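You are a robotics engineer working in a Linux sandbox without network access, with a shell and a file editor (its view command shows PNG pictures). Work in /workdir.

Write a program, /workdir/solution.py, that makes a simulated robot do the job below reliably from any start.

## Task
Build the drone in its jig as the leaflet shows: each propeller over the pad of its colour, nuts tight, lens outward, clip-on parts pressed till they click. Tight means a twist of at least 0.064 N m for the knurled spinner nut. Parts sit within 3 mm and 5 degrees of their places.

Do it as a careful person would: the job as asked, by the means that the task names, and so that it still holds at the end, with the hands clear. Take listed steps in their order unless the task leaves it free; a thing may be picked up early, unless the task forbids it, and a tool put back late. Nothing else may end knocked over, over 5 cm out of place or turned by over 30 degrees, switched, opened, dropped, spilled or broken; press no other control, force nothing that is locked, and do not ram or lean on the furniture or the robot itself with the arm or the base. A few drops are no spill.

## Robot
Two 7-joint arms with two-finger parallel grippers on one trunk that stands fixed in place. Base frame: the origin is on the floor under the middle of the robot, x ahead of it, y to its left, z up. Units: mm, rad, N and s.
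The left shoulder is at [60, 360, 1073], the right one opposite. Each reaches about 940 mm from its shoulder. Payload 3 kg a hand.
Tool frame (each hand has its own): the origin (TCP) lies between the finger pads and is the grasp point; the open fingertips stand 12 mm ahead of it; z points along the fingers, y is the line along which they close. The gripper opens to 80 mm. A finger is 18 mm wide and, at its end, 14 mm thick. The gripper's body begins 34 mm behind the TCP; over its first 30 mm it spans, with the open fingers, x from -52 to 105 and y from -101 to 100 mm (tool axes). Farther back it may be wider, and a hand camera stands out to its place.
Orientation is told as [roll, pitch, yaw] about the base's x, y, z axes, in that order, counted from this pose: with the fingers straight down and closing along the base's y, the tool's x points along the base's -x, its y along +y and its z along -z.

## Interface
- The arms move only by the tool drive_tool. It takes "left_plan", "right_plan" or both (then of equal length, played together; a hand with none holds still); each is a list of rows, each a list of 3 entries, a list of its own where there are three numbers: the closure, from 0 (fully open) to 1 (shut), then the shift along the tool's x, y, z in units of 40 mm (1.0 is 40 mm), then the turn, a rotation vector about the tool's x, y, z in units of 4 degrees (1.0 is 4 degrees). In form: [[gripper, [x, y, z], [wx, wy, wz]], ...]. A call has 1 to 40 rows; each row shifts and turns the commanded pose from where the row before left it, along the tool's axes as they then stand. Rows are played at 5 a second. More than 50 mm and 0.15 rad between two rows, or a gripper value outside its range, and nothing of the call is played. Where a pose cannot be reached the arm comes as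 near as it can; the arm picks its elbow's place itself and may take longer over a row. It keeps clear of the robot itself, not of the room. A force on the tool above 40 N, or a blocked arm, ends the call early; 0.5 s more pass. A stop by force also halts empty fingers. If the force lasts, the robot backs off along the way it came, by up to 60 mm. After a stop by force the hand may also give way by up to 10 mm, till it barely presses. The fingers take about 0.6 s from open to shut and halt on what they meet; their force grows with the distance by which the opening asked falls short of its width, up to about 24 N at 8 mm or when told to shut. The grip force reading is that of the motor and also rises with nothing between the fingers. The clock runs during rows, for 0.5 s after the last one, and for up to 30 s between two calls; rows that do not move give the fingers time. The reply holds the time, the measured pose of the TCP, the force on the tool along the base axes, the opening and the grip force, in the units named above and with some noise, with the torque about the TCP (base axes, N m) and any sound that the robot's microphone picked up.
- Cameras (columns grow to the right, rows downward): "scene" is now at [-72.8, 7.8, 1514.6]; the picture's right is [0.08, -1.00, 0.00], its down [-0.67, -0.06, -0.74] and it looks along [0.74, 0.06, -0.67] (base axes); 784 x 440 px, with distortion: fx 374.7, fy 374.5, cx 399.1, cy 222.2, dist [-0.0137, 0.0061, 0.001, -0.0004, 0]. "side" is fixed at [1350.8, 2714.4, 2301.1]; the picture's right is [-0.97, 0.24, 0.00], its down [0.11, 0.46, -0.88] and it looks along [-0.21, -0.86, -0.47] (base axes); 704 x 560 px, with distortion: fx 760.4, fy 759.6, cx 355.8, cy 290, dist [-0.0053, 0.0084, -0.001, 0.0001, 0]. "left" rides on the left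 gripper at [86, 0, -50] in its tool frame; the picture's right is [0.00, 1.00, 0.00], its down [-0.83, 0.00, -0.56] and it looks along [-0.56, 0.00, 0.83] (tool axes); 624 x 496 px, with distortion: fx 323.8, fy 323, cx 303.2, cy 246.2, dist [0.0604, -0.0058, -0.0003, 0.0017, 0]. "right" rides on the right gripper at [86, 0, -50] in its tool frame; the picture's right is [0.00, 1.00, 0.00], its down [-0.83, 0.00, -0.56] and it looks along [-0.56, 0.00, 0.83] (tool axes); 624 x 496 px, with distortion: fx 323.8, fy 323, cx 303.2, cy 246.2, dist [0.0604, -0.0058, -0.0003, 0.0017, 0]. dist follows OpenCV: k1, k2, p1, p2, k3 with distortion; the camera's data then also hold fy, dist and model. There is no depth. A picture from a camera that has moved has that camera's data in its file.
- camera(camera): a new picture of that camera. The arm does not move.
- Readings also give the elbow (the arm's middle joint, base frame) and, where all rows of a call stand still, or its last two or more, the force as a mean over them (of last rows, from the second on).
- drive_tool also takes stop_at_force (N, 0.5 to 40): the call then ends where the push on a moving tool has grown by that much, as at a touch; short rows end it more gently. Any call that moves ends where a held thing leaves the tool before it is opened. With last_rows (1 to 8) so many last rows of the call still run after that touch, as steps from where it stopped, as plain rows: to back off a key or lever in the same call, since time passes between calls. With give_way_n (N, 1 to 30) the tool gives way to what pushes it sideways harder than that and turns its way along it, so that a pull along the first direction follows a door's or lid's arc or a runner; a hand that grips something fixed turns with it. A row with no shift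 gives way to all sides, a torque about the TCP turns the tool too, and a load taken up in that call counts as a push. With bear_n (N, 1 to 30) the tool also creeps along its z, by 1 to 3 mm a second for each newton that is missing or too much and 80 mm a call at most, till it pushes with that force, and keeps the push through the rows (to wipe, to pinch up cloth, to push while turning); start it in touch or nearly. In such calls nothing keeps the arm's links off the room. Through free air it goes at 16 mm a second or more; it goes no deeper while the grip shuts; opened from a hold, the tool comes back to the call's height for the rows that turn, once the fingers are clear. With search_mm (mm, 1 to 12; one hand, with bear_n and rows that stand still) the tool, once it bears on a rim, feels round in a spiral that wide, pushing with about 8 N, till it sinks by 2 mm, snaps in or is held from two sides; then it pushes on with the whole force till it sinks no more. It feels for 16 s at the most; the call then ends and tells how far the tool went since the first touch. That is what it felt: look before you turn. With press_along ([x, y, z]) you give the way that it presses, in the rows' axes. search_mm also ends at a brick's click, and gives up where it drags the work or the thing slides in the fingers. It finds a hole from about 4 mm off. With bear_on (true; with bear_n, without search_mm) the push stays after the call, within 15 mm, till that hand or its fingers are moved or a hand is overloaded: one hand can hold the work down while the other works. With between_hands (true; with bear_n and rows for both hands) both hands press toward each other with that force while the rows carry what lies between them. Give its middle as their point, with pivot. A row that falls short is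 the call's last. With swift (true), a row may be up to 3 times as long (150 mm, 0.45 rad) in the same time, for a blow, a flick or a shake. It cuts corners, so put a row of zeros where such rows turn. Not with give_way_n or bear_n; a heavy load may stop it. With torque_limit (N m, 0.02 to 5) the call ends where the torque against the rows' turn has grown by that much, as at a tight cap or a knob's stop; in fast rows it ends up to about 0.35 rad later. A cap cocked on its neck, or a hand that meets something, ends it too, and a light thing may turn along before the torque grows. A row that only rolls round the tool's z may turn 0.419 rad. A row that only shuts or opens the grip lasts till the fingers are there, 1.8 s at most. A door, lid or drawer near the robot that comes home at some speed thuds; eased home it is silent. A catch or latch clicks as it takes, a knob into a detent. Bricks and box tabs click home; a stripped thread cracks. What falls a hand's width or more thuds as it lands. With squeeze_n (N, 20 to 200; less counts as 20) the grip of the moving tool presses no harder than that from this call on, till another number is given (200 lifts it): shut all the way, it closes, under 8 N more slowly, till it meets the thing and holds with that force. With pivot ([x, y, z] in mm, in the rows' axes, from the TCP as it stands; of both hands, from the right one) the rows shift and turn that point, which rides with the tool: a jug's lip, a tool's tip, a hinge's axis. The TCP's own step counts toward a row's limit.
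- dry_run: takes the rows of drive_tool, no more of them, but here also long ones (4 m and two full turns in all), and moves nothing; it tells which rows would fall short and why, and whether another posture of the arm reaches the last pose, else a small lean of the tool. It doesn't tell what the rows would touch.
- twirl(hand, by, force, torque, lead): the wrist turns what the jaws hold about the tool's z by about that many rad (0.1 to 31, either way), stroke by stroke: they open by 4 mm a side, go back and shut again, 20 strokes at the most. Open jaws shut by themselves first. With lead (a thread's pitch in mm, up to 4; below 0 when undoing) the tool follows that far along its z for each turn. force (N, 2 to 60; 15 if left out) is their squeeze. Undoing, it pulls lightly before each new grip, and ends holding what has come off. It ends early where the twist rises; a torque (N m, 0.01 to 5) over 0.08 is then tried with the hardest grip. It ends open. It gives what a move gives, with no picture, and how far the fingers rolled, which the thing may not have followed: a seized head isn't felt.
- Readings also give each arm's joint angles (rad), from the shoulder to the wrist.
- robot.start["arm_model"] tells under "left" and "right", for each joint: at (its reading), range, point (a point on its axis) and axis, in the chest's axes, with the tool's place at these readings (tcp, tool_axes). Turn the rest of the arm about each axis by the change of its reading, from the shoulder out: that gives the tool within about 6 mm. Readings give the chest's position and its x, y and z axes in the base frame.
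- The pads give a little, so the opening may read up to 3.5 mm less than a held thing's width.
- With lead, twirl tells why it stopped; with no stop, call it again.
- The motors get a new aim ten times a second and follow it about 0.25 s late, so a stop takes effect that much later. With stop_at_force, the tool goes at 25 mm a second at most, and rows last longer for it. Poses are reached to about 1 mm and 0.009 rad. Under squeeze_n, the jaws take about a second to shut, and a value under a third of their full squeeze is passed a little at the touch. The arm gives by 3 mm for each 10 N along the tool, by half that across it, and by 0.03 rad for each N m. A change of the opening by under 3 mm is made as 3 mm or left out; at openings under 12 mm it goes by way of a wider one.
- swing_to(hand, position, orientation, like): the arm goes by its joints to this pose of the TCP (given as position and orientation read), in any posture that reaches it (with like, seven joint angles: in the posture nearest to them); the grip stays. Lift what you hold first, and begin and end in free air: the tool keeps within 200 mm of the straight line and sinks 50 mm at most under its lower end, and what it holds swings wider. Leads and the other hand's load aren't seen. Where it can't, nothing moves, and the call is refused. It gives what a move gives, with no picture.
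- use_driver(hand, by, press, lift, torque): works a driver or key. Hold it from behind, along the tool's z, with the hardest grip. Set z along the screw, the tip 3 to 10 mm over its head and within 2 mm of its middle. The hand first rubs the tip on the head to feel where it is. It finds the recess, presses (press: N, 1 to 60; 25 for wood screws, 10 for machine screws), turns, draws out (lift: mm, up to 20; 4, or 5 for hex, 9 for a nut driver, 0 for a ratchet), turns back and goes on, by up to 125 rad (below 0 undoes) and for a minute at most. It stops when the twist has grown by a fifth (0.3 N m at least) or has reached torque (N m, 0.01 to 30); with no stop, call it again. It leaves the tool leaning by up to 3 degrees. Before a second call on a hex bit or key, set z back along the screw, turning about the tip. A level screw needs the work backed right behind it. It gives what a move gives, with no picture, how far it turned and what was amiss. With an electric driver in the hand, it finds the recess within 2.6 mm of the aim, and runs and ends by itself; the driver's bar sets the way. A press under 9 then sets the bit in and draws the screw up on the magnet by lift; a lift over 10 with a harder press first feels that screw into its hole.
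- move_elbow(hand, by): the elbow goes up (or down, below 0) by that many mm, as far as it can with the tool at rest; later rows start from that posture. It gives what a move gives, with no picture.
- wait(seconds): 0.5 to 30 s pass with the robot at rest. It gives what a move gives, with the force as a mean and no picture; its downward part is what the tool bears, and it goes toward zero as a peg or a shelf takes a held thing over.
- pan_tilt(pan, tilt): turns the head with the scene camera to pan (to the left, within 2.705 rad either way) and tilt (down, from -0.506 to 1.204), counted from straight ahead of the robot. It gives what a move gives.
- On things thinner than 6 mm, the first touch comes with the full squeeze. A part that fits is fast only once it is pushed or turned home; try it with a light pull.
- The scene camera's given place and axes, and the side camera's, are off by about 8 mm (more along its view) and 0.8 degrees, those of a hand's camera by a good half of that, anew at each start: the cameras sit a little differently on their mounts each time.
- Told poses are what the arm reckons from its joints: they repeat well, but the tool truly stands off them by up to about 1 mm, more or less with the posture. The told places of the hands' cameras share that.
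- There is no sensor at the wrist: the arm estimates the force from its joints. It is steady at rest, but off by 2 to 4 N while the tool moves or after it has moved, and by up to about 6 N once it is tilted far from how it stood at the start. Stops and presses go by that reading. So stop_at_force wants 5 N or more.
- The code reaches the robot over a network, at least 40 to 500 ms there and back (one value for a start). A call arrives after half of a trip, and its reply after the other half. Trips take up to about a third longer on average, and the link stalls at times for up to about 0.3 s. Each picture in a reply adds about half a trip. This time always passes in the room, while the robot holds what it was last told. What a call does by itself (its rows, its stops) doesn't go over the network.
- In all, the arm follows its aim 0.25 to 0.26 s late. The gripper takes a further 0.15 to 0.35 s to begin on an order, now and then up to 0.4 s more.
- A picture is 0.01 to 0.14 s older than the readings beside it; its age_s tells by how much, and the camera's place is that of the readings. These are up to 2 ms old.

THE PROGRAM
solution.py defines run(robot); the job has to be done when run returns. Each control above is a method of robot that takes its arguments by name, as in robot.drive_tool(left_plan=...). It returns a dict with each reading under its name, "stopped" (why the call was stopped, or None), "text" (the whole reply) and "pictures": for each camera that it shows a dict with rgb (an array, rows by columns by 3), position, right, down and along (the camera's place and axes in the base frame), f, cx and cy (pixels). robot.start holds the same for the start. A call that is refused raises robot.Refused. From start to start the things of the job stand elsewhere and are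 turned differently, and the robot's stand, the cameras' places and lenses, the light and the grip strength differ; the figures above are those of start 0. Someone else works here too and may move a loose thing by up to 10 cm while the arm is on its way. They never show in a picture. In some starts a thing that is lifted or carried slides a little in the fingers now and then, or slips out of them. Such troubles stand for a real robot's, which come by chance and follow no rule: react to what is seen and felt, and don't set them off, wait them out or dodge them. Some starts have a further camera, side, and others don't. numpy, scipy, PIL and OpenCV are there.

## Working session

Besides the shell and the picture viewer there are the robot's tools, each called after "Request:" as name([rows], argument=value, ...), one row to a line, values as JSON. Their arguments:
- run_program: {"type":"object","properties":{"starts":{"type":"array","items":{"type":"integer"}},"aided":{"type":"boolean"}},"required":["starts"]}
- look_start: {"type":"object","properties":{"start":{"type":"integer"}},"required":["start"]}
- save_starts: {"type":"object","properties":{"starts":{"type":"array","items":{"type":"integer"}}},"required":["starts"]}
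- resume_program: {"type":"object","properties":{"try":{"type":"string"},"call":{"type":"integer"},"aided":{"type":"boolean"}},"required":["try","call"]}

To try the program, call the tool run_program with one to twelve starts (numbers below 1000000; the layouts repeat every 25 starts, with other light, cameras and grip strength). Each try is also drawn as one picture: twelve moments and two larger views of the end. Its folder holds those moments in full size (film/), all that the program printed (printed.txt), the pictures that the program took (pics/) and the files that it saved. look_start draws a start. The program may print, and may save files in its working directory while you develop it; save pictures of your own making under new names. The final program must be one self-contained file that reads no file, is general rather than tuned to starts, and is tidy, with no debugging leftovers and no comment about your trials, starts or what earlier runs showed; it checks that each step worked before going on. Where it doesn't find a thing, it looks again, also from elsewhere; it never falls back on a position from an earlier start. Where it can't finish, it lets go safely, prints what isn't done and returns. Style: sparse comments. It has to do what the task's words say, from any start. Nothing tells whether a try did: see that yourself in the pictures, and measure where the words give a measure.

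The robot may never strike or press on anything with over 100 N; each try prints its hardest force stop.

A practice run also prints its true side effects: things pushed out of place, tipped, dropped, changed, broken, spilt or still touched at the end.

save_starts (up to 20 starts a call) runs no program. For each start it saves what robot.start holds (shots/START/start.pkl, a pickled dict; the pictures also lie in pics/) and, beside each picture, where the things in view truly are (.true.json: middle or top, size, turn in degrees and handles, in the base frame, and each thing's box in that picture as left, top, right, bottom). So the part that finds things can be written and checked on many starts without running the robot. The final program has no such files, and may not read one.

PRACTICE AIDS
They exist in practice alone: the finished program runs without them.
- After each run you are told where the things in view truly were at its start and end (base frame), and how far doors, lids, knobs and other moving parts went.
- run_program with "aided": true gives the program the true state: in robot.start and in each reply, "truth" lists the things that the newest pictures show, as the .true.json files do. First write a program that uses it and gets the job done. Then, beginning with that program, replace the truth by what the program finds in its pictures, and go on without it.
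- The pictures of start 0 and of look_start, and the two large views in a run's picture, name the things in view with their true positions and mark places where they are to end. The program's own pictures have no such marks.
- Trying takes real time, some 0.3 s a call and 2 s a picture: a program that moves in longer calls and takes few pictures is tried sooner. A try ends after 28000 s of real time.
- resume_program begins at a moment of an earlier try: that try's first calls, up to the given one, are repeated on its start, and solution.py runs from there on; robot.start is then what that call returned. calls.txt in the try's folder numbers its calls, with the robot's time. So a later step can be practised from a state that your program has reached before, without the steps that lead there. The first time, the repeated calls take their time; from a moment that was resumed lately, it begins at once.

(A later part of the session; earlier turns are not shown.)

```bash
cd /workdir && cat src/d_arm.py src/e_plan.py
```

```text
# ---------------------------------------------------------------- arms

DOWN = rigid(axes=np.diag([-1.0, 1, -1]))
PAD_MIDDLE, FINGERTIP = 3.4, 12.0
UPPER_ARM, FOREARM, MOST_STRETCH, LEAST_BEND, MOST_TWIST = 326.6, 392.8, 706, 13, 100
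STILL = [[0, 0, 0], [0, 0, 0]]


class Trouble(Exception):
    """Something went wrong that a new look and a new try may mend."""


def lean(azimuth, tilt):
    """The tool's turn with its camera toward the azimuth and its fingers leaning that way."""
    return turn(z=azimuth) @ turn(y=-tilt) @ turn(z=180) @ DOWN


def pinch(floor, tilt, back=0.0):
    """The tool, leaning toward x, with the pads round the z axis and their lowest corner at the floor."""
    height = floor + 8.6 * np.cos(np.radians(tilt)) + 9 * abs(np.sin(np.radians(tilt)))
    return shift(-back, 0, height) @ lean(0, tilt) @ shift(z=-PAD_MIDDLE)


class Posture:
    """How an arm with its elbow up stands for each of the tool's poses."""

    def __init__(self, sign, poses):
        shoulder, z = np.array([60, 360 * sign, 1073]), poses[:, :3, 2]
        crossing = poses[:, :3, 3] - 207 * z
        forearm = unit(crossing - shoulder - 200 * Z)
        for _ in range(5):
            across = unit(forearm - dot(forearm, z)[:, None] * z)
            wrist = crossing - 88 * across
            self.stretch, line = np.linalg.norm(wrist - shoulder, axis=1), unit(wrist - shoulder)
            cosine = (self.stretch ** 2 + FOREARM ** 2 - UPPER_ARM ** 2) / (2 * self.stretch * FOREARM)
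            dip = np.arccos(np.clip(cosine, -1, 1))[:, None] + np.radians(12.1)
            forearm = np.cos(dip) * line - np.sin(dip) * unit(Z - line[:, 2:] * line)
        x, sideways = poses[:, :3, 0], unit(np.cross(forearm, z))
        self.outward = unit(line * [1, 1, 0])
        self.bend = np.degrees(np.arccos(dot(forearm, z)))
        self.roll = wrap(sign * np.degrees(np.arctan2(dot(np.cross(across, x), z), -dot(across, x))) + 60) - 60
        tilt = np.degrees(np.arccos(np.clip(-z[:, 2], -1, 1)))
        self.spare_roll = np.minimum(self.roll + 206 + 0.55 * tilt, 105 - self.roll)
        self.twist = np.degrees(np.arccos(np.clip(dot(sideways, unit(np.cross(Z, forearm))), -1, 1)))
        self.spare = np.min([MOST_STRETCH - self.stretch, 1.5 * (self.bend - LEAST_BEND), 2 * self.spare_roll,
                             0.6 * (MOST_TWIST - self.twist)], axis=0)
        self.joints = np.stack([crossing + 70 * z, crossing, wrist, wrist + 70 * sideways, wrist - 70 * sideways], 1)


class Arm:
    """Keeps track of the commanded pose (aim), which is what the rows act on."""

    def __init__(self, robot, side):
        self.robot, self.side, self.sign = robot, side, 1 if side == "left" else -1
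        self.reply, self.clicks = robot.start, 0
        self.mount, self.closure, self.load = TOLD_CAMERA, 0.0, None
        self.aim = self.pose

    def read(self, name):
        return np.array(self.reply[f"{self.side}_{name}"], float)

    @property
    def pose(self):
        axes = Rotation.from_euler("xyz", self.read("orientation")).as_matrix()
        return rigid(self.read("position"), axes) @ DOWN

    @property
    def width(self):
        return float(self.read("grip_width"))

    @property
    def holds(self):
        lost = "left the tool" in str(self.reply.get("stopped"))
        return self.load is not None and not lost and self.width > max(self.load.grip.width - 6, 2)

    @property
    def lag(self):
        """How far the tool stays over its aim."""
        return self.pose[2, 3] - self.aim[2, 3]

    def look(self):
        return View(self.robot.camera(camera=self.side)["pictures"][self.side], self.pose, self.width, self.mount)

    def rows(self, poses, step=40):
        rows = []
        for pose in poses:
            spin, way = turn_between(self.aim, pose), (pose - self.aim)[:3, 3]
            only_rolls = np.abs([*spin[:2], *(way @ pose[:3, :2])]).max() < 1e-6
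            count = int(max(np.linalg.norm(way) / step, np.linalg.norm(spin) / (23.9 if only_rolls else 8.5))) + 1
            for i in range(count):
                axes = (self.aim @ turn(*spin * i / count))[:3, :3]
                rows.append([self.closure, (way @ axes / count / 40).tolist(), (spin / count / 4).tolist()])
            self.aim = pose
        return rows

    def can_follow(self, poses):
        rows = copy.copy(self).rows(poses)
        return len(rows) <= 40 and "fall short" not in self.robot.dry_run(**{f"{self.side}_plan": rows})["text"]

    def jaw_row(self, opening):
        self.closure = float(np.clip(1 - opening / 80, 0, 1))
        return [[self.closure, *STILL]]

    def drive(self, rows, **options):
        """Plays the rows and tells whether they all ran."""
        for first in range(0, len(rows), 40):
            self.reply = self.robot.drive_tool(**{f"{self.side}_plan": rows[first:first + 40]}, **options)
            self.clicks += any(word in str(self.reply.get("heard")) for word in ("snap", "click"))
            if self.reply["stopped"]:
                self.aim = self.pose
                return False
        return True

    def resync(self):
        """Draws the aim toward the measured pose; only where nothing pushes on the tool."""
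        pose = self.pose
        share = 1.0 if distance(pose, self.aim) > 1.8 else 0.35
        self.aim = nudge_about(self.aim, [*share * (pose - self.aim)[:3, 3], 0, 0, 0])
        self.aim = self.aim @ turn(*share * turn_between(self.aim, pose))

    def move(self, *poses, step=40, **options):
        """A move through free air that has to arrive."""
        for path in (poses, poses[-1:]):
            if not self.drive(self.rows(path, step) + [[self.closure, *STILL]], **options):
                raise Trouble(f"the {self.side} arm was stopped: {self.reply['stopped']}")
            miss = distance(self.pose, poses[-1]) + 1.5 * np.linalg.norm(turn_between(self.pose, poses[-1]))
            self.resync()
            if miss < 4:
                return
            if miss > 40:
                break
            self.aim = self.pose
        self.aim = self.pose
        raise Trouble(f"the {self.side} arm fell {miss:.0f} mm short")

    def push(self, pose, step=3, **options):
        """A move that may meet something."""
        return self.drive(self.rows([pose], step), **options)

    def relax(self):
        self.push(self.pose)

    def grip(self, opening):
        self.drive(self.jaw_row(opening))
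        if opening > 0:
            self.aim = self.pose

    def raise_elbow(self):
        """Swings the shoulder back where it has turned over and left the elbow hanging."""
        joints = self.read("joint angles")
        if abs(joints[2]) > 0.8:
            with contextlib.suppress(self.robot.Refused):
                self.reply = self.robot.swing_to(hand=self.side, position=self.read("position").tolist(),
                                                 orientation=self.read("orientation").tolist(),
                                                 like=[-0.25, 0.25, 0, 2, 0, 0.9, joints[6]])
                self.aim = self.pose

    def route(self, start, goal):
        """Poses from start to goal that keep the arm within its reach and the last joint off its stops."""
        def swung(z):
            swing = unit(np.cross(start[:3, 2], z)) * np.arccos(np.clip(z @ start[:3, 2], -1, 1))[..., None]
            return Rotation.from_rotvec(swing).as_matrix() @ start[:3, :3]

        ends = Posture(self.sign, np.array([start, goal]))
        twist, needed = turn_between(rigid(axes=swung(goal[:3, 2])), goal)[2], self.sign * (ends.roll[0] - ends.roll[1])
        twist = needed + wrap(twist - needed)
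        angle = np.hypot(twist, np.degrees(np.linalg.norm((goal - start)[:3, 2])))
        share = np.linspace(0, 1, int(max(distance(start, goal) / 36, angle / 7.8)) + 2)[:, None]
        poses = start + share[:, None] * (goal - start)
        for _ in range(15):
            poses[:, :3, 2] = unit(poses[:, :3, 2])
            posture = Posture(self.sign, poses)
            over = posture.stretch - max(MOST_STRETCH - 4, *ends.stretch)
            straight = posture.bend < min(LEAST_BEND + 4, *ends.bend) - 0.01
            poses[:, :3, 3] -= np.maximum(over, 0)[:, None] * posture.outward
            poses[:, :3, 2] -= 0.035 * straight[:, None] * posture.outward
        poses[:, :3, :3] = swung(unit(poses[:, :3, 2])) @ Rotation.from_euler("z", share * twist, True).as_matrix()
        return poses


# ---------------------------------------------------------------- keeping clear

STRAINED = 100


def underside(x0, x1, y0, y1, z0, z1, spacing):
    """Points on those faces of a box in the tool's axes that may face down."""
    points = grid(*(np.linspace(a, b, int((b - a) / spacing) + 2) for a, b in ((x0, x1), (y0, y1), (z0, z1))))
    return points[(points[:, 0] == x0) | (points[:, 2] == z1)]


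HAND = np.vstack([underside(-20, 20, -101, 101, -100, -34, 9), underside(-52, -20, -17, 17, -85, -48, 8),
                  underside(20, 106, -22, 22, -80, -34, 9)])
HAND_CORNERS = np.array([(106, 0, -34), (-52, 0, -48), (0, 101, -34), (0, -101, -34)])
JOINT_RADIUS = 62
JOINT = JOINT_RADIUS * unit(underside(-1, 1, -1, 1, -1, 0, 0.4) * [1, 1, -1] - [0, 0, 0.4])


def finger_points(width, opening):
    """The room that the fingers take between holding this width and standing this far open."""
    inner, outer = (width / 2 + 3 if width else 0), opening / 2
    half = np.vstack([underside(-9, 9, inner, outer + 14, -5, 12, 3), underside(-9, 9, inner + 6, outer + 21, -14, -5, 4),
                      underside(-10, 10, inner + 9, outer + 28, -34, -14, 5)])
    return np.vstack([half, half * [1, -1, 1]])


def placed(poses, points):
    return points @ poses[:, :3, :3].transpose(0, 2, 1) + poses[:, None, :3, 3]


class Relief:
    """The height of everything on the bench on a 2 mm grid, grown sideways by several margins."""

    def __init__(self, frame, bodies):
        self.origin, self.table, self.grown = frame[:2, 3] - [400, 640], frame[2, 3] + TABLE, {}
        heights = np.full((400, 640), self.table, np.float32)
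        for shape, pose in bodies:
            normals = shape.normals @ pose[:3, :3].T
            offsets = shape.offsets + normals @ pose[:3, 3]
            for (faces, _, _), hull in zip(shape.solids, shape.hulls):
                corners = apply(pose, hull)
                cells = np.transpose(self.cells(corners))
                low, high = cells.min(0), cells.max(0) + 1
                mask = np.zeros(high - low, np.uint8)
                cv2.fillConvexPoly(mask, cv2.convexHull((cells - low)[:, ::-1].astype(np.int32)), 1)
                inside = np.argwhere(mask) + low
                upper = normals[faces][:, 2] > 0.2
                normal, offset = normals[faces][upper], offsets[faces][upper]
                roofs = (offset - (self.origin + 2 * inside) @ normal[:, :2].T + np.hypot(*normal[:, :2].T)) / normal[:, 2]
                np.maximum.at(heights, tuple(inside.T), roofs.min(1, initial=corners[:, 2].max()))
        self.grown[0] = heights

    def cells(self, points):
        cells = np.clip(np.rint((points[..., :2] - self.origin) / 2).astype(int), 0, [399, 639])
        return cells[..., 0], cells[..., 1]

    def height(self, cells, margin=0):
        if margin not in self.grown:
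            disc = cv2.getStructuringElement(cv2.MORPH_ELLIPSE, (margin + 1, margin + 1))
            self.grown[margin] = cv2.dilate(self.grown[0], disc)
        return self.grown[margin][cells]

    def gap(self, points, margin):
        return (points[..., 2] - self.height(self.cells(points), margin)).min(-1)

    def room(self, points, margins, gain=1):
        """About how far each set of points stays from everything; gain makes a gap in height count for more."""
        cells = self.cells(points)
        return np.max([np.minimum(m, gain * (points[..., 2] - self.height(cells, m)).min(-1)) for m in margins], axis=0)


def hand_points(poses, joints):
    return np.concatenate([placed(poses, HAND), (joints[:, :, None] + JOINT).reshape(len(poses), -1, 3)], axis=1)


def effort(arm, relief, poses, fingers):
    """A cost for each pose of the tool: over STRAINED near a limit, endless beyond it."""
    posture, cost = Posture(arm.sign, poses), np.full(len(poses), np.inf)
    near = np.flatnonzero((posture.spare > -6) & (placed(poses, HAND_CORNERS)[..., 2].min(1) > relief.table))
    if len(near):
        tips = relief.room(placed(poses[near], fingers), (2, 4, 8), 3)
        body = relief.room(hand_points(poses[near], posture.joints[near]), (6, 12, 20))
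        spare, tilt = posture.spare[near], np.degrees(np.arccos(np.clip(-poses[near, 2, 2], -1, 1)))
        own = (12 / np.maximum(tips, 1) + 36 / np.maximum(body, 1) + np.maximum(16 - spare, 0) / 6 + 0.05 * tilt
               + 0.006 * abs(posture.roll[near] + 170) + STRAINED * ((spare < 0) | (tips < 2) | (body < 4)))
        cost[near] = np.where((tips > -1) & (body > 1), own, np.inf)
    return cost


@dataclass(eq=False)
class Thing:
    part: Part
    pose: np.ndarray
    score: float = 1.0
    stray: bool = False

    @property
    def kind(self):
        return self.part.kind

    @property
    def middle(self):
        return apply(self.pose, self.part.shape.middle)


def as_it_lies(thing):
    """The thing as an upright or a fallen part whose own axes stand about level."""
    upright, rest = PARTS[thing.kind], thing.part.rest
    if tilt_of(thing.pose) < 12:
        return replace(thing, pose=levelled(thing.pose) if tilt_of(thing.pose) < 3 else thing.pose)
    pose = thing.pose if rest is None else thing.pose @ rest
    tip, heading = tilt_of(pose), np.degrees(np.arctan2(pose[1, 2], pose[0, 2]))
    if tip < 12:
        return replace(thing, part=upright, pose=pose)
    part = upright.fallen(tip, yaw_of(turn(y=-tip) @ turn(z=-heading) @ pose))
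    return replace(thing, part=part, pose=pose @ inv(part.rest))


@dataclass
class Carry:
    """The tool in the thing's axes: grasp as it lies, gripped once the fingers have shut, hold as last seen."""
    cost: float
    arm: Arm = None
    thing: Thing = None
    grip: Grip = None
    grasp: np.ndarray = None
    gripped: np.ndarray = None
    hold: np.ndarray = None
    target: np.ndarray = None


def plan_carry(arms, thing, grips, relief, targets, costs, spins):
    """The best way for one arm to take the thing and set it down in one of the target poses."""
    best = Carry(np.inf)
    for grip, arm in itertools.product(grips, arms):
        fingers, sides = finger_points(grip.width, grip.opening), np.array([turn(z=side) for side in grip.sides])
        for floor, back, tilt in itertools.product(grip.floors, grip.backs, grip.tilts):
            extra = grip.cost + 0.3 * (floor - grip.floors[0]) + 0.08 * back
            if extra > best.cost:
                continue
            grasps = sides @ pinch(floor, tilt, back)
            taking = effort(arm, relief, thing.pose @ grasps, fingers) + extra
            if taking.min() >= best.cost:
                continue
            holds = (turn(z=thing.part.grips[0].sides[0]) @ pinch(floor, tilt, back))[None] if spins else grasps
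            setting = effort(arm, relief, (targets @ holds[:, None]).reshape(-1, 4, 4), fingers).reshape(len(holds), -1)
            total = taking[:, None] + setting + costs
            side, target = np.unravel_index(total.argmin(), total.shape)
            if total.min() < best.cost:
                hold = holds[0 if spins else side]
                best = Carry(total.min(), arm, thing, grip, grasps[side], hold, hold, targets[target])
    return best


def plan_strokes(arms, relief, seat, grip):
    """The arm, tilt and falling azimuths with which a nut is screwed down soonest."""
    azimuths, fingers, plans = np.arange(360, 0, -4), finger_points(grip.width, grip.opening), []
    turns = np.array([seat @ turn(z=azimuth) for azimuth in azimuths])
    for arm, tilt in itertools.product(arms, range(0, 47, 2)):
        free = effort(arm, relief, turns @ pinch(grip.floors[0], tilt), fingers) < STRAINED
        runs = [int(np.argmin(np.roll(free, -first))) for first in range(len(free))]
        first, per_row = int(np.argmax(runs)), 8.4 if tilt else 23.8
        window = min(4 * (runs[first] - 1), 12 * per_row)
        if window >= 20:
            rows, middle = int(np.ceil(window / per_row)), azimuths[first] - 2 * (runs[first] - 1)
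            plans.append((window / (0.4 * rows + 2.6), arm, tilt, middle + np.linspace(window, -window, rows + 1) / 2))
    if not plans:
        raise Trouble("no room to turn the nut")
    return max(plans, key=lambda plan: plan[0])[1:]


def plan_sweep(arms, relief, propeller, angle):
    """The arm and the poses with which shut fingertips push a blade round by this angle."""
    plans = []
    bearings = np.linspace(-14 * np.sign(angle), angle, int(abs(angle) / 6) + 4)
    for arm, blade, azimuth, tilt in itertools.product(arms, (90, 270), ROUND[::3], TILTS[:7]):
        slant, axes = np.radians(tilt), lean(azimuth, tilt)
        section = apply(turn(z=azimuth), grid([-8.65 / np.cos(slant), 8.65 / np.cos(slant)], [-14.5, 14.5], [0]))
        poses = []
        for bearing in bearings:
            blade_axes = propeller @ turn(z=blade + bearing)
            behind = -np.sign(angle) * (7.4 + (section @ blade_axes[:3, 1]).max())
            depth = (4.5 + 8.65 * np.sin(slant)) / np.cos(slant)
            poses.append(shift(*apply(blade_axes, (42, behind, 5))) @ axes @ shift(z=depth - FINGERTIP))
        plans.append((effort(arm, relief, np.array(poses[::2]), finger_points(0, 0)).max() + 0.1 * tilt, arm, poses))
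    cost, arm, poses = min(plans, key=lambda plan: plan[0])
    return (arm, poses) if cost < STRAINED else (None, None)


def separation(arm, poses, other):
    """How far the hand and wrist at each pose stay from those of the other arm."""
    own = np.concatenate([placed(poses, HAND[::6]), Posture(arm.sign, poses).joints], axis=1)
    theirs = np.vstack([apply(other.aim, HAND[::6]), Posture(other.sign, other.aim[None]).joints[0]])
    radii = np.r_[np.full(len(HAND[::6]), 10), np.full(5, JOINT_RADIUS)]
    return np.array([(cdist(points, theirs) - radii - radii[:, None]).min() for points in own])
```

```bash
cd /workdir && cat src/f_bench.py
```

```text
# ---------------------------------------------------------------- the bench

MATS = [(-90, 265), (60, 265), (-90, -265), (60, -265)]
ELSEWHERE = [(-160, 0), (-160, 170), (-160, -170), (0, 130), (0, -130), (130, 0), (-160, 350), (-160, -350),
             (0, 380), (0, -380), (170, 300), (170, -300)]
SURE, LIKELY, FAINT = 0.4, 0.27, 0.17


def rests_of(part):
    """Of the turns in which a part looks the same, the one nearest to its place in the drone is taken."""
    return [turn(z=angle) for angle in span(part.period / 2, np.clip(300 / part.shape.radius, 5, 15))]


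class Bench:
    """What is known to stand on the bench, and moves and looks that keep clear of it."""

    def __init__(self, robot):
        self.robot, self.arms = robot, [Arm(robot, "left"), Arm(robot, "right")]
        self.frame = self.leaflet = None
        self.loose, self.pins, self.clues = [], [], []
        self.built, self.clicked, self.unchecked = {}, set(), set()

    def bodies(self, *without):
        """All that stands on the bench, less the given things and steps."""
        return ([(FRAME, self.frame), (JIG, self.frame), (LEAFLET, self.leaflet)] + self.pins
                + [(PARTS[step.kind].shape, self.frame @ pose) for step, pose in self.built.items() if step not in without]
                + [(thing.part.shape, thing.pose) for thing in self.loose if thing not in without])

    def relief(self, *without):
        return Relief(self.frame, self.bodies(*without))

    def other(self, arm):
        return self.arms[self.arms[0] is arm]

    def way(self, arm, goal):
        """Up, across and down, as low as clears everything."""
        relief, points = self.relief(), finger_points(0, arm.width)
        if arm.load:
            points = np.vstack([points, apply(inv(arm.load.hold), arm.load.thing.part.shape.points[::3])])
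        for height in self.frame[2, 3] + np.arange(0, 320, 12):
            poses = arm.route(*(raised(pose, max(height - pose[2, 3], 0)) for pose in (arm.aim, goal)))
            hand = hand_points(poses, Posture(arm.sign, poses).joints)
            if min(relief.gap(placed(poses, points), 12).min(), relief.gap(hand, 20).min()) > 12:
                break
        return [poses[0], *poses, *np.linspace(poses[-1], goal, int(distance(poses[-1], goal) / 20) + 2)]

    def travel(self, arm, goal):
        arm.move(*self.way(arm, goal))

    def park(self, arm):
        home = shift(610, 510 * arm.sign, 945) @ lean(30 * arm.sign, 0)
        if distance(arm.aim, home) > 20:
            self.travel(arm, home)
            arm.raise_elbow()

    def look_at(self, arm, point, reach, azimuths=ROUND[::2]):
        """A picture with the point in its middle, this far from the camera."""
        ahead = apply(arm.mount, reach * Z)
        poses = np.array([shift(*point) @ lean(azimuth, tilt) @ shift(*-ahead) for azimuth in azimuths for tilt in TILTS[:6]])
        rolling = abs(Posture(arm.sign, poses).roll - Posture(arm.sign, arm.aim[None]).roll)
        cost = effort(arm, self.relief(), poses, finger_points(0, arm.width + 20)) + 0.02 * rolling
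        if cost.min() > STRAINED:
            return None
        self.travel(arm, poses[cost.argmin()])
        return arm.look()

    def find_jig(self):
        """Finds the frame and the leaflet from high up, looking round if need be."""
        views = []
        for arm in self.arms:
            view = arm.look()
            arm.mount = fit_fingers(view)
            views.append(view.remounted(arm.mount))
        frames = [find_frame(view) for view in views]
        for (x, y, azimuth), arm in itertools.product([(560, 160, 160), (420, 200, 180), (560, 300, 215)], self.arms):
            if any(frame is not None for frame in frames):
                break
            arm.move(*arm.route(arm.aim, shift(x, y * arm.sign, 1090) @ lean(azimuth * arm.sign, 0)))
            views.append(arm.look())
            frames.append(find_frame(views[-1]))
        self.frame = next((levelled(frame) for frame in frames if frame is not None), None)
        if self.frame is None:
            raise Trouble("the frame is nowhere to be seen")
        self.leaflet = find_leaflet(views, self.frame)
        if self.leaflet is None:
            self.leaflet = shift(z=1e4)

    def get_bearings(self):
        """Learns how each camera sits on its hand from views of the frame."""
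        self.find_jig()
        for arm in reversed(self.arms):
            self.park(self.other(arm))
            views = [self.look_at(arm, self.frame[:3, 3], 230, arm.sign * (middle + span(20, 10))) for middle in (180, 115, 50, -15)]
            views = [view for view in views if view]
            self.frame, _ = locate(views[:1], FRAME, [self.frame], [], grid(span(16, 2), span(16, 2), span(16, 4)),
                                   [3, 3, 5, 0.1, 0.1, 2], 1.6)
            arm.mount, frame, share = calibrate(views, arm.mount, self.frame)
            if share < 0.4:
                raise Trouble(f"the {arm.side} camera's views of the frame do not agree")
            self.frame = levelled(frame)

    def missing(self):
        wanted = Counter(step.kind for step in STEPS if step not in self.built)
        wanted.subtract(thing.kind for thing in self.loose + [arm.load.thing for arm in self.arms if arm.load])
        return +wanted

    def look_down(self, point, reach=240, azimuths=ROUND[::2]):
        """A picture of the point by the hand on its side."""
        arm = self.arms[int(point[1] < self.frame[1, 3])]
        self.park(self.other(arm))
        return self.look_at(arm, point, reach, azimuths)

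    def candidates(self, view, parts, on_top=False):
        """Such parts as the picture may show on the table and the mats, or on top of things too; best first."""
        bodies, found = [body for body in self.bodies() if body[0] not in PINS.values()], []
        places = apply(self.frame, grid(np.arange(TABLE_FRONT + 10, 300, 2), span(TABLE_SIDE + 60, 2), [MAT]))
        if on_top:
            relief = Relief(self.frame, [body for body in self.bodies(*self.loose) if body[0] is not LEAFLET])
            tops = np.c_[places[:, :2], relief.height(relief.cells(places))]
            places = np.vstack([places, tops[abs(tops[:, 2] - self.frame[2, 3] - 8) < 32]])
        places = places[np.linalg.norm(places - view.camera[:3, 3], axis=1) < 330]
        for part in parts:
            found += [Thing(part, pose, score) for score, pose
                      in search(view, part.shape, rests_of(part), places + (part.pin or 0) * Z, bodies) if score > FAINT]
        eye, known = view.camera[:3, 3], self.known()
        found = [thing for thing in found if not any(
            other.kind == thing.kind and np.linalg.norm(np.cross(other.middle - eye, unit(thing.middle - eye))) < 7 for other in known)]
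        return sorted(found, key=lambda thing: -thing.score)

    def known(self):
        return self.loose + [Thing(PARTS[step.kind], self.frame @ pose) for step, pose in self.built.items()]

    def is_news(self, thing, *others):
        return thing.kind in self.missing() and all(np.linalg.norm(thing.middle - other.middle) > 12 for other in [*self.known(), *others])

    def enlist(self, things, least):
        for thing in sorted(things, key=lambda thing: -thing.score):
            if thing.score > least and self.is_news(thing):
                self.loose.append(thing)

    def take_stock(self):
        """Finds the parts that stand on the mats."""
        found = []
        for spot in MATS:
            view = self.look_down(apply(self.frame, (*spot, MAT)))
            found += self.candidates(view, [PARTS[kind] for kind in self.missing()]) if view else []
            self.enlist(found, SURE)
        self.enlist(found, LIKELY)
        self.pins = [(PINS[thing.part.pin], raised(thing.pose, -thing.part.pin)) for thing in self.loose if thing.part.pin is not None]

    def survey(self, kind):
        """Looks for the missing parts, upright or fallen, first at the clues and then all round."""
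        clues, self.clues, checked, sighted = self.clues, [], [], []
        if not clues and any(thing.kind == kind for thing in self.loose):
            return
        spots = list(apply(self.frame, [(x, y, MAT) for x, y in MATS + ELSEWHERE]))
        if clues:
            spots.sort(key=lambda spot: np.linalg.norm(spot - clues[0]))
        for spot in [np.r_[clue[:2], spots[0][2]] for clue in clues] + spots:
            parts = [part for kind in self.missing() for part in [PARTS[kind], *FALLEN[kind]]]
            view = parts and self.look_down(spot)
            found = self.candidates(view, parts, True) if view else []
            for thing in found[:4]:
                if thing.score > 0.8 * LIKELY and self.is_news(thing, *[other for other in checked if other.score > 0.85 * thing.score]):
                    checked.append(thing)
                    sighted.append(self.second_look(view, [other for other in found if np.linalg.norm(other.middle - thing.middle) < 20]))
                    self.enlist(sighted, SURE)
        self.enlist(sighted, LIKELY)

    def second_look(self, first, rivals):
        """A picture from another side tells which of the rivals for one place is right, and just how it lies."""
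        middle, back = rivals[0].middle, first.camera[:3, 3] - rivals[0].middle
        sides = sorted(ROUND[::2], key=lambda azimuth: back @ turn(z=azimuth)[:3, 0])
        second = self.look_down(middle, 170, sides[:10]) or self.look_down(middle, 170, sides[10:14]) or self.look_down(middle, 170)
        views, bodies, tries = [first, second or first], self.bodies(), []
        for slant, play, step, blur in ((0, 1.5, 0.75, 0.9), (32, 4.5, 1.5, 1.6)):
            offsets = (span(14, step)[:, None, None] * back / back[2] + grid(span(play, step), span(play, step), [0])).reshape(-1, 3)
            for thing in rivals[:3]:
                about = shift(*thing.middle)
                poses = [about @ turn(*angles) @ inv(about) @ thing.pose for angles in grid(span(slant, 11), span(slant, 11), [0])]
                pose, score = locate(views, thing.part.shape, poses, bodies, offsets, [2, 2, 2, 6, 6, 6], blur)
                tries.append(Thing(thing.part, pose, score - 0.002 * slant, True))
            best = max(tries, key=lambda thing: thing.score)
            if best.score > SURE:
                break
        best = as_it_lies(best)
        best.pose = raised(best.pose, max(self.frame[2, 3] + TABLE - best.part.shape.lowest(best.pose), 0))
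        return best

    def follow(self, view, thing):
        """Brings a loose thing's pose up to date from a close picture, if it is still there."""
        poses = [thing.pose @ turn(z=angle) for angle in (span(8, 4) if thing.part.period else [0])]
        pose, score = locate([view], thing.part.shape, poses, self.bodies(thing), grid(span(7, 0.75), span(7, 0.75), [0]),
                             [2, 2, 0.7, 0.1, 0.1, 3])
        if score < max(FAINT, 0.5 * thing.score):
            self.forget(thing)
        else:
            thing.pose = pose

    def forget(self, thing):
        self.loose.remove(thing)
        self.clues.append(thing.middle)

    def in_plain_sight(self, view, thing):
        return (distance(view.camera, thing.pose) < 220
                and view.outline(thing.part.shape, thing.pose, self.bodies(thing), 12)[2] > 0.85)

    def follow_frame(self, view, *held):
        """Brings the frame's pose up to date from it and its motors, and tells whether they show."""
        motors = [step for step in MOTORS if step in self.built]

        def scene(numbers):
            frame = nudge_about(self.frame, numbers)
            around = [(FRAME, frame), *held] + [(PARTS[step.kind].shape, frame @ pose) for step, pose in self.built.items()]
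            return [(view, FRAME, frame, around[1:])] + [(view, PARTS["motor"].shape, frame @ step.seat, around) for step in motors]

        offsets = grid(span(6, 0.75), span(6, 0.75), [0])
        rough = offsets[sum(sweep(*sight, offsets, 2.0) for sight in scene(np.zeros(6))).argmax()]
        fits = [refine(scene, [2, 2, 0.7, 0.05, 0.05, 0.4], (6, 4, 3, 2), start) for start in (0, [*rough, 0, 0, 0])]
        numbers, share = max(fits, key=lambda fit: fit[1])
        if share > 0.3:
            self.frame = levelled(nudge_about(self.frame, numbers))
        return share > 0.3

    def follow_load(self, view, load):
        """Fits the held part, which may have slid down or swung about the pads, and returns its pose."""
        shape, others, expected = load.thing.part.shape, self.bodies(), view.tool @ inv(load.gripped)
        pads = shift(*apply(view.tool, PAD_MIDDLE * Z)) @ turn(z=np.degrees(np.arctan2(view.tool[1, 0], view.tool[0, 0])))
        spins = "propeller" in load.thing.kind
        spread = np.array([1.5, 0.6, 1.5, 0.5, 2, 8 if spins else 1.5])

        def moved(numbers):
            return pads @ nudge(numbers) @ inv(pads) @ expected

        offsets, guesses = grid(span(5, 1), span(1, 1), np.arange(-9, 4)), []
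        for swing, spin in itertools.product(span(16, 8), span(18, 6) if spins else [0]):
            numbers = np.c_[offsets, np.tile([0, swing, spin], (len(offsets), 1))]
            scores = sweep(view, shape, moved([0, 0, 0, 0, swing, spin]), others, offsets @ pads[:3, :3].T, 2.0, 100)
            scores *= 1 - 0.02 * np.linalg.norm(numbers / spread, axis=1)
            guesses.append((scores.max(), numbers[scores.argmax()]))
        fits = [refine(lambda numbers: [(view, shape, moved(numbers), others)], np.hypot(spread, start / 2), start=start)
                for start in (np.zeros(6), max(guesses, key=lambda pair: pair[0])[1])]
        numbers, share = max(fits, key=lambda fit: fit[1] - 0.03 * np.linalg.norm(fit[0] / spread))
        if share > 0.3:
            load.hold = inv(moved(numbers)) @ view.tool
        return view.tool @ inv(load.hold)

    def rise(self, step):
        """How far a fitted part stands over its seat."""
        return (self.built[step] - step.seat)[2, 3]

    def gauge(self, view, step):
        """Brings a fitted part's pose up to date and tells whether it shows on its seat."""
        part, least = PARTS[step.kind], FAINT if step in self.built else LIKELY
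        seated = self.frame @ step.seat @ turn(z=yaw_of(self.built.get(step, step.seat)))
        poses = [seated @ turn(z=angle) for angle in (span(90, 4) if step.spins and part.period else [0])]
        for play in (0, 1) if step.kind == "nut" else (1,):
            offsets = grid(span(play, 1), span(play, 1), np.arange(-1, step.entry + 1, 0.5))
            spread = [0.15 + 0.45 * play] * 2 + [3, 0.3, 0.3, 2]
            pose, score = locate([view], part.shape, poses, self.bodies(step), offsets, spread, 1.1)
            if score > least:
                self.built[step] = inv(self.frame) @ levelled(pose)
                return True
        return False

    def shows_seated(self, step, *views):
        """Gauges the step's part in these views, or else in new ones from one side after the other."""
        seat = (self.frame @ step.seat)[:3, 3]
        views = itertools.chain(views, (self.look_down(seat, 170, span(50, 10) + side) for side in (0, 120, 240)))
        return any(self.follow_frame(view) and self.gauge(view, step) for view in views if view)

    def inspect(self, step, *views):
        """Tells whether the step's part is on its seat, and strikes it off if not."""
        if not self.shows_seated(step, *views) and step in self.built:
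            self.clues.append((self.frame @ self.built.pop(step))[:3, 3])
        self.unchecked.discard(step)
        return step in self.built

    def confirm(self, arm, step):
        self.unchecked.add(step)
        if not self.inspect(step, arm.look()):
            raise Trouble(f"the {step.name} is not on its seat")
```

```bash
cd /workdir && cat src/g_job.py
```

```text
# ---------------------------------------------------------------- the job

SPARE_PLACES = [(-160, 0), (-175, -55), (-175, 55), (-200, 0), (-205, -85), (-205, 85), (-135, 0), (-205, -40), (-205, 40),
                (-170, -100), (-170, 100), (-145, -45), (-145, 45)]
ATTEMPTS, MOST_PUSH, SPARE_TURNS, MOST_TURNS = 6, 32, 2, 14
EASY, DETOUR, COST = 23, 10, attrgetter("cost")


class Job(Bench):
    def seat_targets(self, step):
        """The poses that the part may take on its seat, and a cost for each: blades are best set crosswise,
        but not where they would overhang parts that are still to be fetched."""
        angles = np.array(ROUND if step.spins else [0])
        targets, costs = np.array([self.frame @ step.seat @ turn(z=angle) for angle in angles]), np.zeros(len(angles))
        if "propeller" in step.kind:
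            askew, tips = abs(wrap(angles, 180)), placed(targets, np.array([(0, 60, 0), (0, -60, 0)]))
            costs += 0.02 * askew + 2 * (askew > 0)
            for thing in self.loose:
                costs += 0.15 * np.maximum(105 - np.linalg.norm(tips[..., :2] - thing.pose[:2, 3], axis=2).min(1), 0)
        return targets, costs - costs.min()

    def spare_targets(self, thing):
        """Poses on the bare table in front of the jig, and a cost for each. A fallen part that can't be tipped
        back at once is laid down with its top toward the robot."""
        shape, ways = thing.part.shape, [(turn(z=angle), 0) for angle in ROUND[::2]]
        if thing.part.rest is not None:
            ways = ([(way @ tipping, cost) for tipping, cost in thing.part.tippings() for way, _ in ways]
                    + [(way, 60 + 0.4 * (180 - abs(yaw_of(way)))) for way, _ in ways])
            ways = [(shift(*-apply(way, shape.middle)) @ way, cost) for way, cost in ways]
        relief, targets, costs = self.relief(thing), [], []
        for margin, place in itertools.product((20, 8), SPARE_PLACES):
            for way, cost in ways if len(targets) < 4 * len(ways) else []:
                pose = shift(*place, TABLE - shape.lowest(way)) @ way
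                points = apply(pose, shape.points[::4])
                if points[:, 0].min() > TABLE_FRONT + 10 and relief.gap(apply(self.frame, points), margin) > -1:
                    targets.append(self.frame @ pose)
                    costs.append(cost + 20 - margin + 0.05 * np.linalg.norm(np.subtract(place, SPARE_PLACES[0])))
        if not targets:
            raise Trouble("there is no room on the table")
        return np.array(targets), np.array(costs)

    def plan_aside(self, thing, *without):
        return plan_carry(self.arms, thing, thing.part.grips + thing.part.rough_grips(), self.relief(thing, *without),
                          *self.spare_targets(thing), not thing.part.period)

    def plan_way(self, step, things, *without):
        """The cost of getting one of the things to the step's seat, the first carry, and whether that ends there:
        where no hand suits both ends, the part goes by way of the table."""
        def to_seat(thing, *gone):
            return plan_carry(self.arms, thing, thing.part.grips, self.relief(thing, *gone), *self.seat_targets(step), step.spins)

        upright = things[0].part.rest is None
        direct = min((to_seat(thing, *without) for thing in things), key=COST) if upright else Carry(np.inf)
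        if direct.cost > EASY:
            aside = min((self.plan_aside(thing, *without) for thing in things), key=COST)
            if aside.arm:
                onward = to_seat(Thing(aside.thing.part, aside.target), aside.thing, *without) if upright else Carry(0)
                if max(aside.cost, onward.cost) + DETOUR < direct.cost:
                    return max(aside.cost, onward.cost) + DETOUR, aside, False
        return direct.cost, direct, True

    def plan_fetch(self, step, things):
        """The first carry and whether it ends on the seat; it may be that of a neighbour that is in the way."""
        cost, carry, direct = self.plan_way(step, things)
        for other in self.loose:
            if cost > EASY and other not in things and distance(other.pose, (carry.thing or things[0]).pose) < 130:
                aside = self.plan_aside(other)
                detour = max(aside.cost, self.plan_way(step, things, other)[0]) + DETOUR
                if detour < cost - 30 * things[0].stray:
                    cost, carry, direct = detour, aside, False
        return carry, direct

    def fetch(self, step):
        """Takes the step's part, a stray one first, and returns the arm that holds it."""
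        for _ in range(8):
            self.survey(step.kind)
            things = [thing for thing in self.loose if thing.kind == step.kind]
            groups = [[thing] for thing in things if thing.stray] + [[thing for thing in things if not thing.stray]]
            plans = (self.plan_fetch(step, group) for group in groups if group)
            carry, direct = next((plan for plan in plans if plan[0].arm), (None, False))
            if not carry:
                for thing in things:
                    self.forget(thing)
                break
            self.take(carry)
            if direct:
                return carry.arm
            self.set_aside(carry.arm)
        raise Trouble(f"the {step.kind} is out of reach" if things else f"no {step.kind} is to be seen")

    def take(self, carry):
        arm, thing, planned = carry.arm, carry.thing, carry.thing.pose
        clear = thing.part.shape.highest(planned) + 27 - (planned @ carry.grasp)[2, 3]
        self.park(self.other(arm))
        arm.grip(carry.grip.opening)
        self.travel(arm, raised(thing.pose @ carry.grasp, clear))
        for _ in range(3):
            view, before = arm.look(), thing.pose
            for other in list(self.loose):
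                if other is thing or self.in_plain_sight(view, other):
                    self.follow(view, other)
            if thing not in self.loose or distance(thing.pose, planned) > 12:
                raise Trouble(f"the {thing.kind} is not where it was")
            arm.move(raised(thing.pose @ carry.grasp, clear))
            if distance(thing.pose, before) < 3:
                break
        arm.push(thing.pose @ carry.grasp, 8, stop_at_force=14)
        if distance(arm.pose, thing.pose @ carry.grasp) > 6:
            self.forget(thing)
            raise Trouble(f"the fingers met something at the {thing.kind}")
        if arm.lag > 2:
            arm.relax()
        arm.grip(0)
        width = carry.grip.width
        least, most = (width - 4, width + 2.5) if carry.grip.tilts is TILTS else (min(0.45 * width, 8), width + 8)
        if not least < arm.width < most:
            self.forget(thing)
            raise Trouble(f"the fingers shut to {arm.width:.0f} mm on the {thing.kind}")
        self.loose.remove(thing)
        arm.load = replace(carry, grip=replace(carry.grip, width=arm.width + 1))
        arm.move(raised(arm.aim, 22), step=12)

    def lower(self, arm, goal):
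        """Straight down to the goal in short steps; tells whether nothing held the tool up."""
        drop = arm.aim[2, 3] - goal[2, 3]
        for height in np.linspace(drop, 0, int(drop / 8) + 2)[1:]:
            if not arm.push(raised(goal, height), 4) or arm.lag > 3.5:
                arm.relax()
                return False
        return True

    def let_go(self, arm):
        load, arm.load = arm.load, None
        arm.grip(load.grip.opening)
        arm.move(raised(arm.aim, load.thing.part.shape.highest(arm.aim @ inv(load.hold)) + 27 - arm.aim[2, 3]), step=15)

    def set_aside(self, arm):
        load = arm.load
        targets, costs = self.spare_targets(load.thing)
        fingers = finger_points(load.grip.width, load.grip.opening)
        target = targets[(np.minimum(effort(arm, self.relief(), targets @ load.hold, fingers), 1e3) + costs).argmin()]
        self.travel(arm, raised(target @ load.hold, 16))
        self.follow_load(arm.look(), load)
        arm.move(raised(target @ load.hold, 7), step=10)
        self.lower(arm, raised(target @ load.hold, -1))
        arm.relax()
        self.let_go(arm)
        if load.thing.part.rest is None:
            self.loose.append(Thing(load.thing.part, target, load.thing.score))
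            self.follow(arm.look(), self.loose[-1])
        else:
            self.clues.append(apply(target, load.thing.part.shape.middle))

    def sight_load(self, arm):
        """Looks at the held part and the frame together and returns the part's pose in the frame's axes."""
        view = arm.look()
        if not arm.holds:
            raise Trouble(f"the {arm.load.thing.kind} has slipped out")
        pose = self.follow_load(view, arm.load)
        if not self.follow_frame(view, (arm.load.thing.part.shape, pose)):
            raise Trouble("the frame does not show where it was")
        return inv(self.frame) @ pose

    def line_up(self, arm, step):
        """Brings the held part over its seat and returns the pose that it is to take there."""
        load, fingers = arm.load, finger_points(arm.load.grip.width, arm.load.grip.opening)
        for _ in range(4):
            targets, costs = self.seat_targets(step)
            costs = costs + effort(arm, self.relief(), targets @ load.hold, fingers)
            costs += 0.05 * abs(wrap([yaw_of(target) - yaw_of(load.target) for target in targets]))
            if np.isinf(costs.min()):
                raise Trouble(f"the {step.kind} sits badly in the fingers")
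            load.target = targets[costs.argmin()]
            seat = inv(self.frame) @ load.target
            self.travel(arm, raised(load.target @ load.hold, step.entry + 12))
            pose = self.sight_load(arm)
            if np.linalg.norm((pose - seat)[:2, 3]) < 3 and np.linalg.norm(turn_between(pose, seat)) < 4:
                break
        return seat

    def fit(self, step):
        """Carries the part to its seat, lowers it on its guides and clicks it home if it clips on."""
        arm, part = self.fetch(step), PARTS[step.kind]
        for miss in [(0, 0), (0, 0), (1.5, 0), (-1.5, 0), (0, 1.5), (0, -1.5)]:
            seat = self.line_up(arm, step)
            goal, clicks = shift(*miss) @ self.frame @ seat @ arm.load.hold, arm.clicks
            self.unchecked.add(step)
            arm.move(raised(goal, step.entry + 4), step=10)
            self.lower(arm, raised(goal, max(part.proud - 4, 0.3)))
            if arm.clicks > clicks or (arm.pose - goal)[2, 3] < part.proud or (self.sight_load(arm) - seat)[2, 3] < part.proud:
                break
            arm.move(raised(goal, step.entry + 12), step=12)
        else:
            raise Trouble(f"the {step.name} does not go on")
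        if part.clicks:
            self.press(arm, step, clicks)
        self.built[step] = seat
        self.let_go(arm)
        self.confirm(arm, step)

    def press(self, arm, step, clicks):
        """Pushes down harder and harder till there are more clicks than this, giving way to the side."""
        helper = self.other(arm) if step.kind == "antenna" else None
        if helper:
            self.hold_down(helper)
        start, idle = arm.pose[2, 3], arm.read("ft_force")
        for _ in range(20):
            force = arm.read("ft_force") - idle
            if arm.clicks > clicks or force[2] > MOST_PUSH or start - arm.pose[2, 3] > PARTS[step.kind].proud + 2.5:
                break
            if not arm.push(shift(*0.15 * force[:2], -2) @ arm.aim):
                break
        arm.relax()
        if arm.clicks > clicks:
            self.clicked.add(step)
        if helper:
            helper.relax()
            helper.grip(helper.width + 13)
            helper.move(raised(helper.aim, 26), step=15)
            self.park(helper)

    def hold_down(self, arm):
        """This arm grips a near nut, so that the frame can't tip under the other's push on its tail."""
        grip, ways = PARTS["nut"].grips[0], []
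        for step in NUTS[2:]:
            poses = np.array([self.frame @ step.seat @ turn(z=azimuth) @ pinch(grip.floors[0] + 1, tilt)
                              for azimuth in ROUND[::2] for tilt in span(30, 10)])
            costs = effort(arm, self.relief(step), poses, finger_points(grip.width, grip.opening))
            free = costs < STRAINED
            ways += zip(costs[free] - 0.3 * separation(arm, poses[free], self.other(arm)), poses[free])
        arm.grip(grip.opening)
        for _, pose in sorted(ways, key=lambda way: way[0])[:20]:
            if arm.can_follow([*self.way(arm, raised(pose, 26)), pose]):
                break
        else:
            raise Trouble("there is no room to hold the frame down")
        self.travel(arm, raised(pose, 26))
        arm.move(pose, step=10)
        arm.grip(0)
        arm.push(raised(arm.aim, -2))

    def press_home(self, step):
        """Shut fingertips finish what the grip could not."""
        top = self.frame @ self.built[step] @ shift(z=PARTS[step.kind].shape.highest(np.eye(4)))
        poses = np.array([top @ lean(azimuth, tilt) @ shift(8 * (tilt > 0), 0, -FINGERTIP)
                          for azimuth in ROUND for tilt in TILTS])
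        costs = np.array([effort(arm, self.relief(step), poses, finger_points(0, 0)) for arm in self.arms])
        side, best = np.unravel_index((costs + 0.6 * np.tile(TILTS, len(ROUND))).argmin(), costs.shape)
        if costs[side, best] > STRAINED:
            raise Trouble(f"there is no room to press on the {step.name}")
        arm = self.arms[side]
        self.park(self.other(arm))
        arm.grip(0)
        self.travel(arm, raised(poses[best], 12))
        arm.push(poses[best])
        self.press(arm, step, arm.clicks)
        arm.move(raised(arm.aim, 20), step=15)
        arm.grip(50)
        self.confirm(arm, step)

    def align(self, step):
        """Turns a propeller's blades crosswise, as the leaflet draws them."""
        for _ in range(5):
            askew = self.shows_seated(step) and wrap(yaw_of(self.built[step]), 180)
            if abs(askew) < 3:
                return
            for angle in (-askew, 180 * np.sign(askew) - askew):
                arm, poses = plan_sweep(self.arms, self.relief(step), self.frame @ self.built[step], angle)
                if arm:
                    break
            else:
                return
            self.park(self.other(arm))
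            arm.grip(0)
            self.travel(arm, raised(poses[0], 24))
            arm.move(poses[0], step=10)
            arm.drive(arm.rows(poses[1:-2], 6) + arm.rows(poses[-2:], 1.5), stop_at_force=12)
            arm.move(poses[-3], raised(poses[-3], 40), step=15)
            arm.grip(60)

    def tighten(self, step):
        """Turns the nut stroke by stroke till the pictures show that a whole further turn sinks it no more."""
        self.install(step)
        grip = PARTS["nut"].grips[0]
        arm, tilt, azimuths = plan_strokes(self.arms, self.relief(step), self.frame @ step.seat, grip)
        stroke = azimuths[0] - azimuths[-1]

        def at(azimuth, rise):
            return self.frame @ step.seat @ turn(z=azimuth) @ pinch(grip.floors[0] + max(rise, 0), tilt)

        def read_rise():
            view = arm.look()
            if not (self.follow_frame(view) and self.gauge(view, step)):
                self.unchecked.add(step)
                raise Trouble(f"the {step.name} does not show")
            return self.rise(step)

        self.park(self.other(arm))
        arm.grip(grip.opening)
        self.travel(arm, raised(at(azimuths[0], PARTS["nut"].proud), 24))
        arm.move(at(azimuths[0], read_rise()), step=8)
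        rise, turned = read_rise(), 0
        needed = 360 * (max(rise, 0) / NUT_LEAD + SPARE_TURNS)
        while True:
            before = rise
            for _ in range(int(np.ceil(400 / stroke))):
                press = 0.7 * (turned < 360 and rise > 3)
                heights = rise - press - NUT_LEAD * (azimuths[0] - azimuths) / 360
                rows = arm.rows([at(azimuths[0], rise)]) + arm.jaw_row(0)
                rows += arm.rows([*map(at, azimuths[1:], heights[1:]), at(azimuths[-1], heights[-1])])
                rise, turned = rise - NUT_LEAD * stroke / 360, turned + stroke
                rows += arm.jaw_row(grip.opening) + arm.rows([at(azimuth, rise) for azimuth in azimuths[-2::-1]])
                if not arm.drive(rows):
                    raise Trouble(f"turning the {step.name} was stopped: {arm.reply['stopped']}")
                arm.aim = arm.pose
            rise = read_rise()
            if turned > needed and rise < 1.2 and before - rise < 0.35:
                break
            if turned > 360 * MOST_TURNS:
                raise Trouble(f"the {step.name} does not go down")
        arm.move(raised(arm.aim, 30), step=15)

    def install(self, step):
        if step in self.unchecked:
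            self.inspect(step)
        if step not in self.built:
            self.fit(step)
        clips = PARTS[step.kind].clicks
        for _ in range(2):
            if step.kind == "nut" or (step in self.clicked and self.rise(step) < 1.5 if clips else self.rise(step) < 2.5):
                return
            self.press_home(step)
        if self.rise(step) > (1 if clips and step not in self.clicked else 2.5):
            raise Trouble(f"the {step.name} does not go home")

    def recover(self):
        """Frees both hands; a part that is still held is set down on the table."""
        for arm in self.arms:
            arm.aim = arm.pose
            if arm.load and not arm.holds:
                self.clues += [arm.pose[:3, 3], arm.load.thing.pose[:3, 3]]
                arm.load = None
            if not arm.load and arm.closure == 1:
                arm.grip(arm.width + 12)
            if arm.pose[2, 3] < self.frame[2, 3] + 100:
                arm.move(raised(arm.aim, 45), step=15)
        for arm in self.arms:
            if arm.load:
                self.park(self.other(arm))
                self.set_aside(arm)

    def persist(self, action, *arguments):
        for attempt in range(ATTEMPTS):
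            try:
                if attempt and self.frame is not None:
                    self.recover()
                return action(*arguments)
            except Exception as trouble:
                print(f"{trouble}.")
        raise Trouble("no try helped")


def run(robot):
    job = Job(robot)
    stages = [(job.install, STEPS[:-2]), (job.align, PROPELLERS), (job.tighten, NUTS), (job.install, STEPS[-2:]),
              (job.align, PROPELLERS)]
    to_do = [(action, step) for action, steps in stages for step in steps]
    try:
        job.persist(job.get_bearings)
        job.persist(job.take_stock)
        while to_do:
            job.persist(*to_do[0])
            to_do.pop(0)
        print("The drone is built.")
    except Trouble:
        print("Not done:", ", ".join(f"{action.__name__} {step.name}" for action, step in to_do))
    with contextlib.suppress(Trouble):
        if job.frame is not None:
            job.persist(job.recover)
            for arm in job.arms:
                job.persist(job.park, arm)
```

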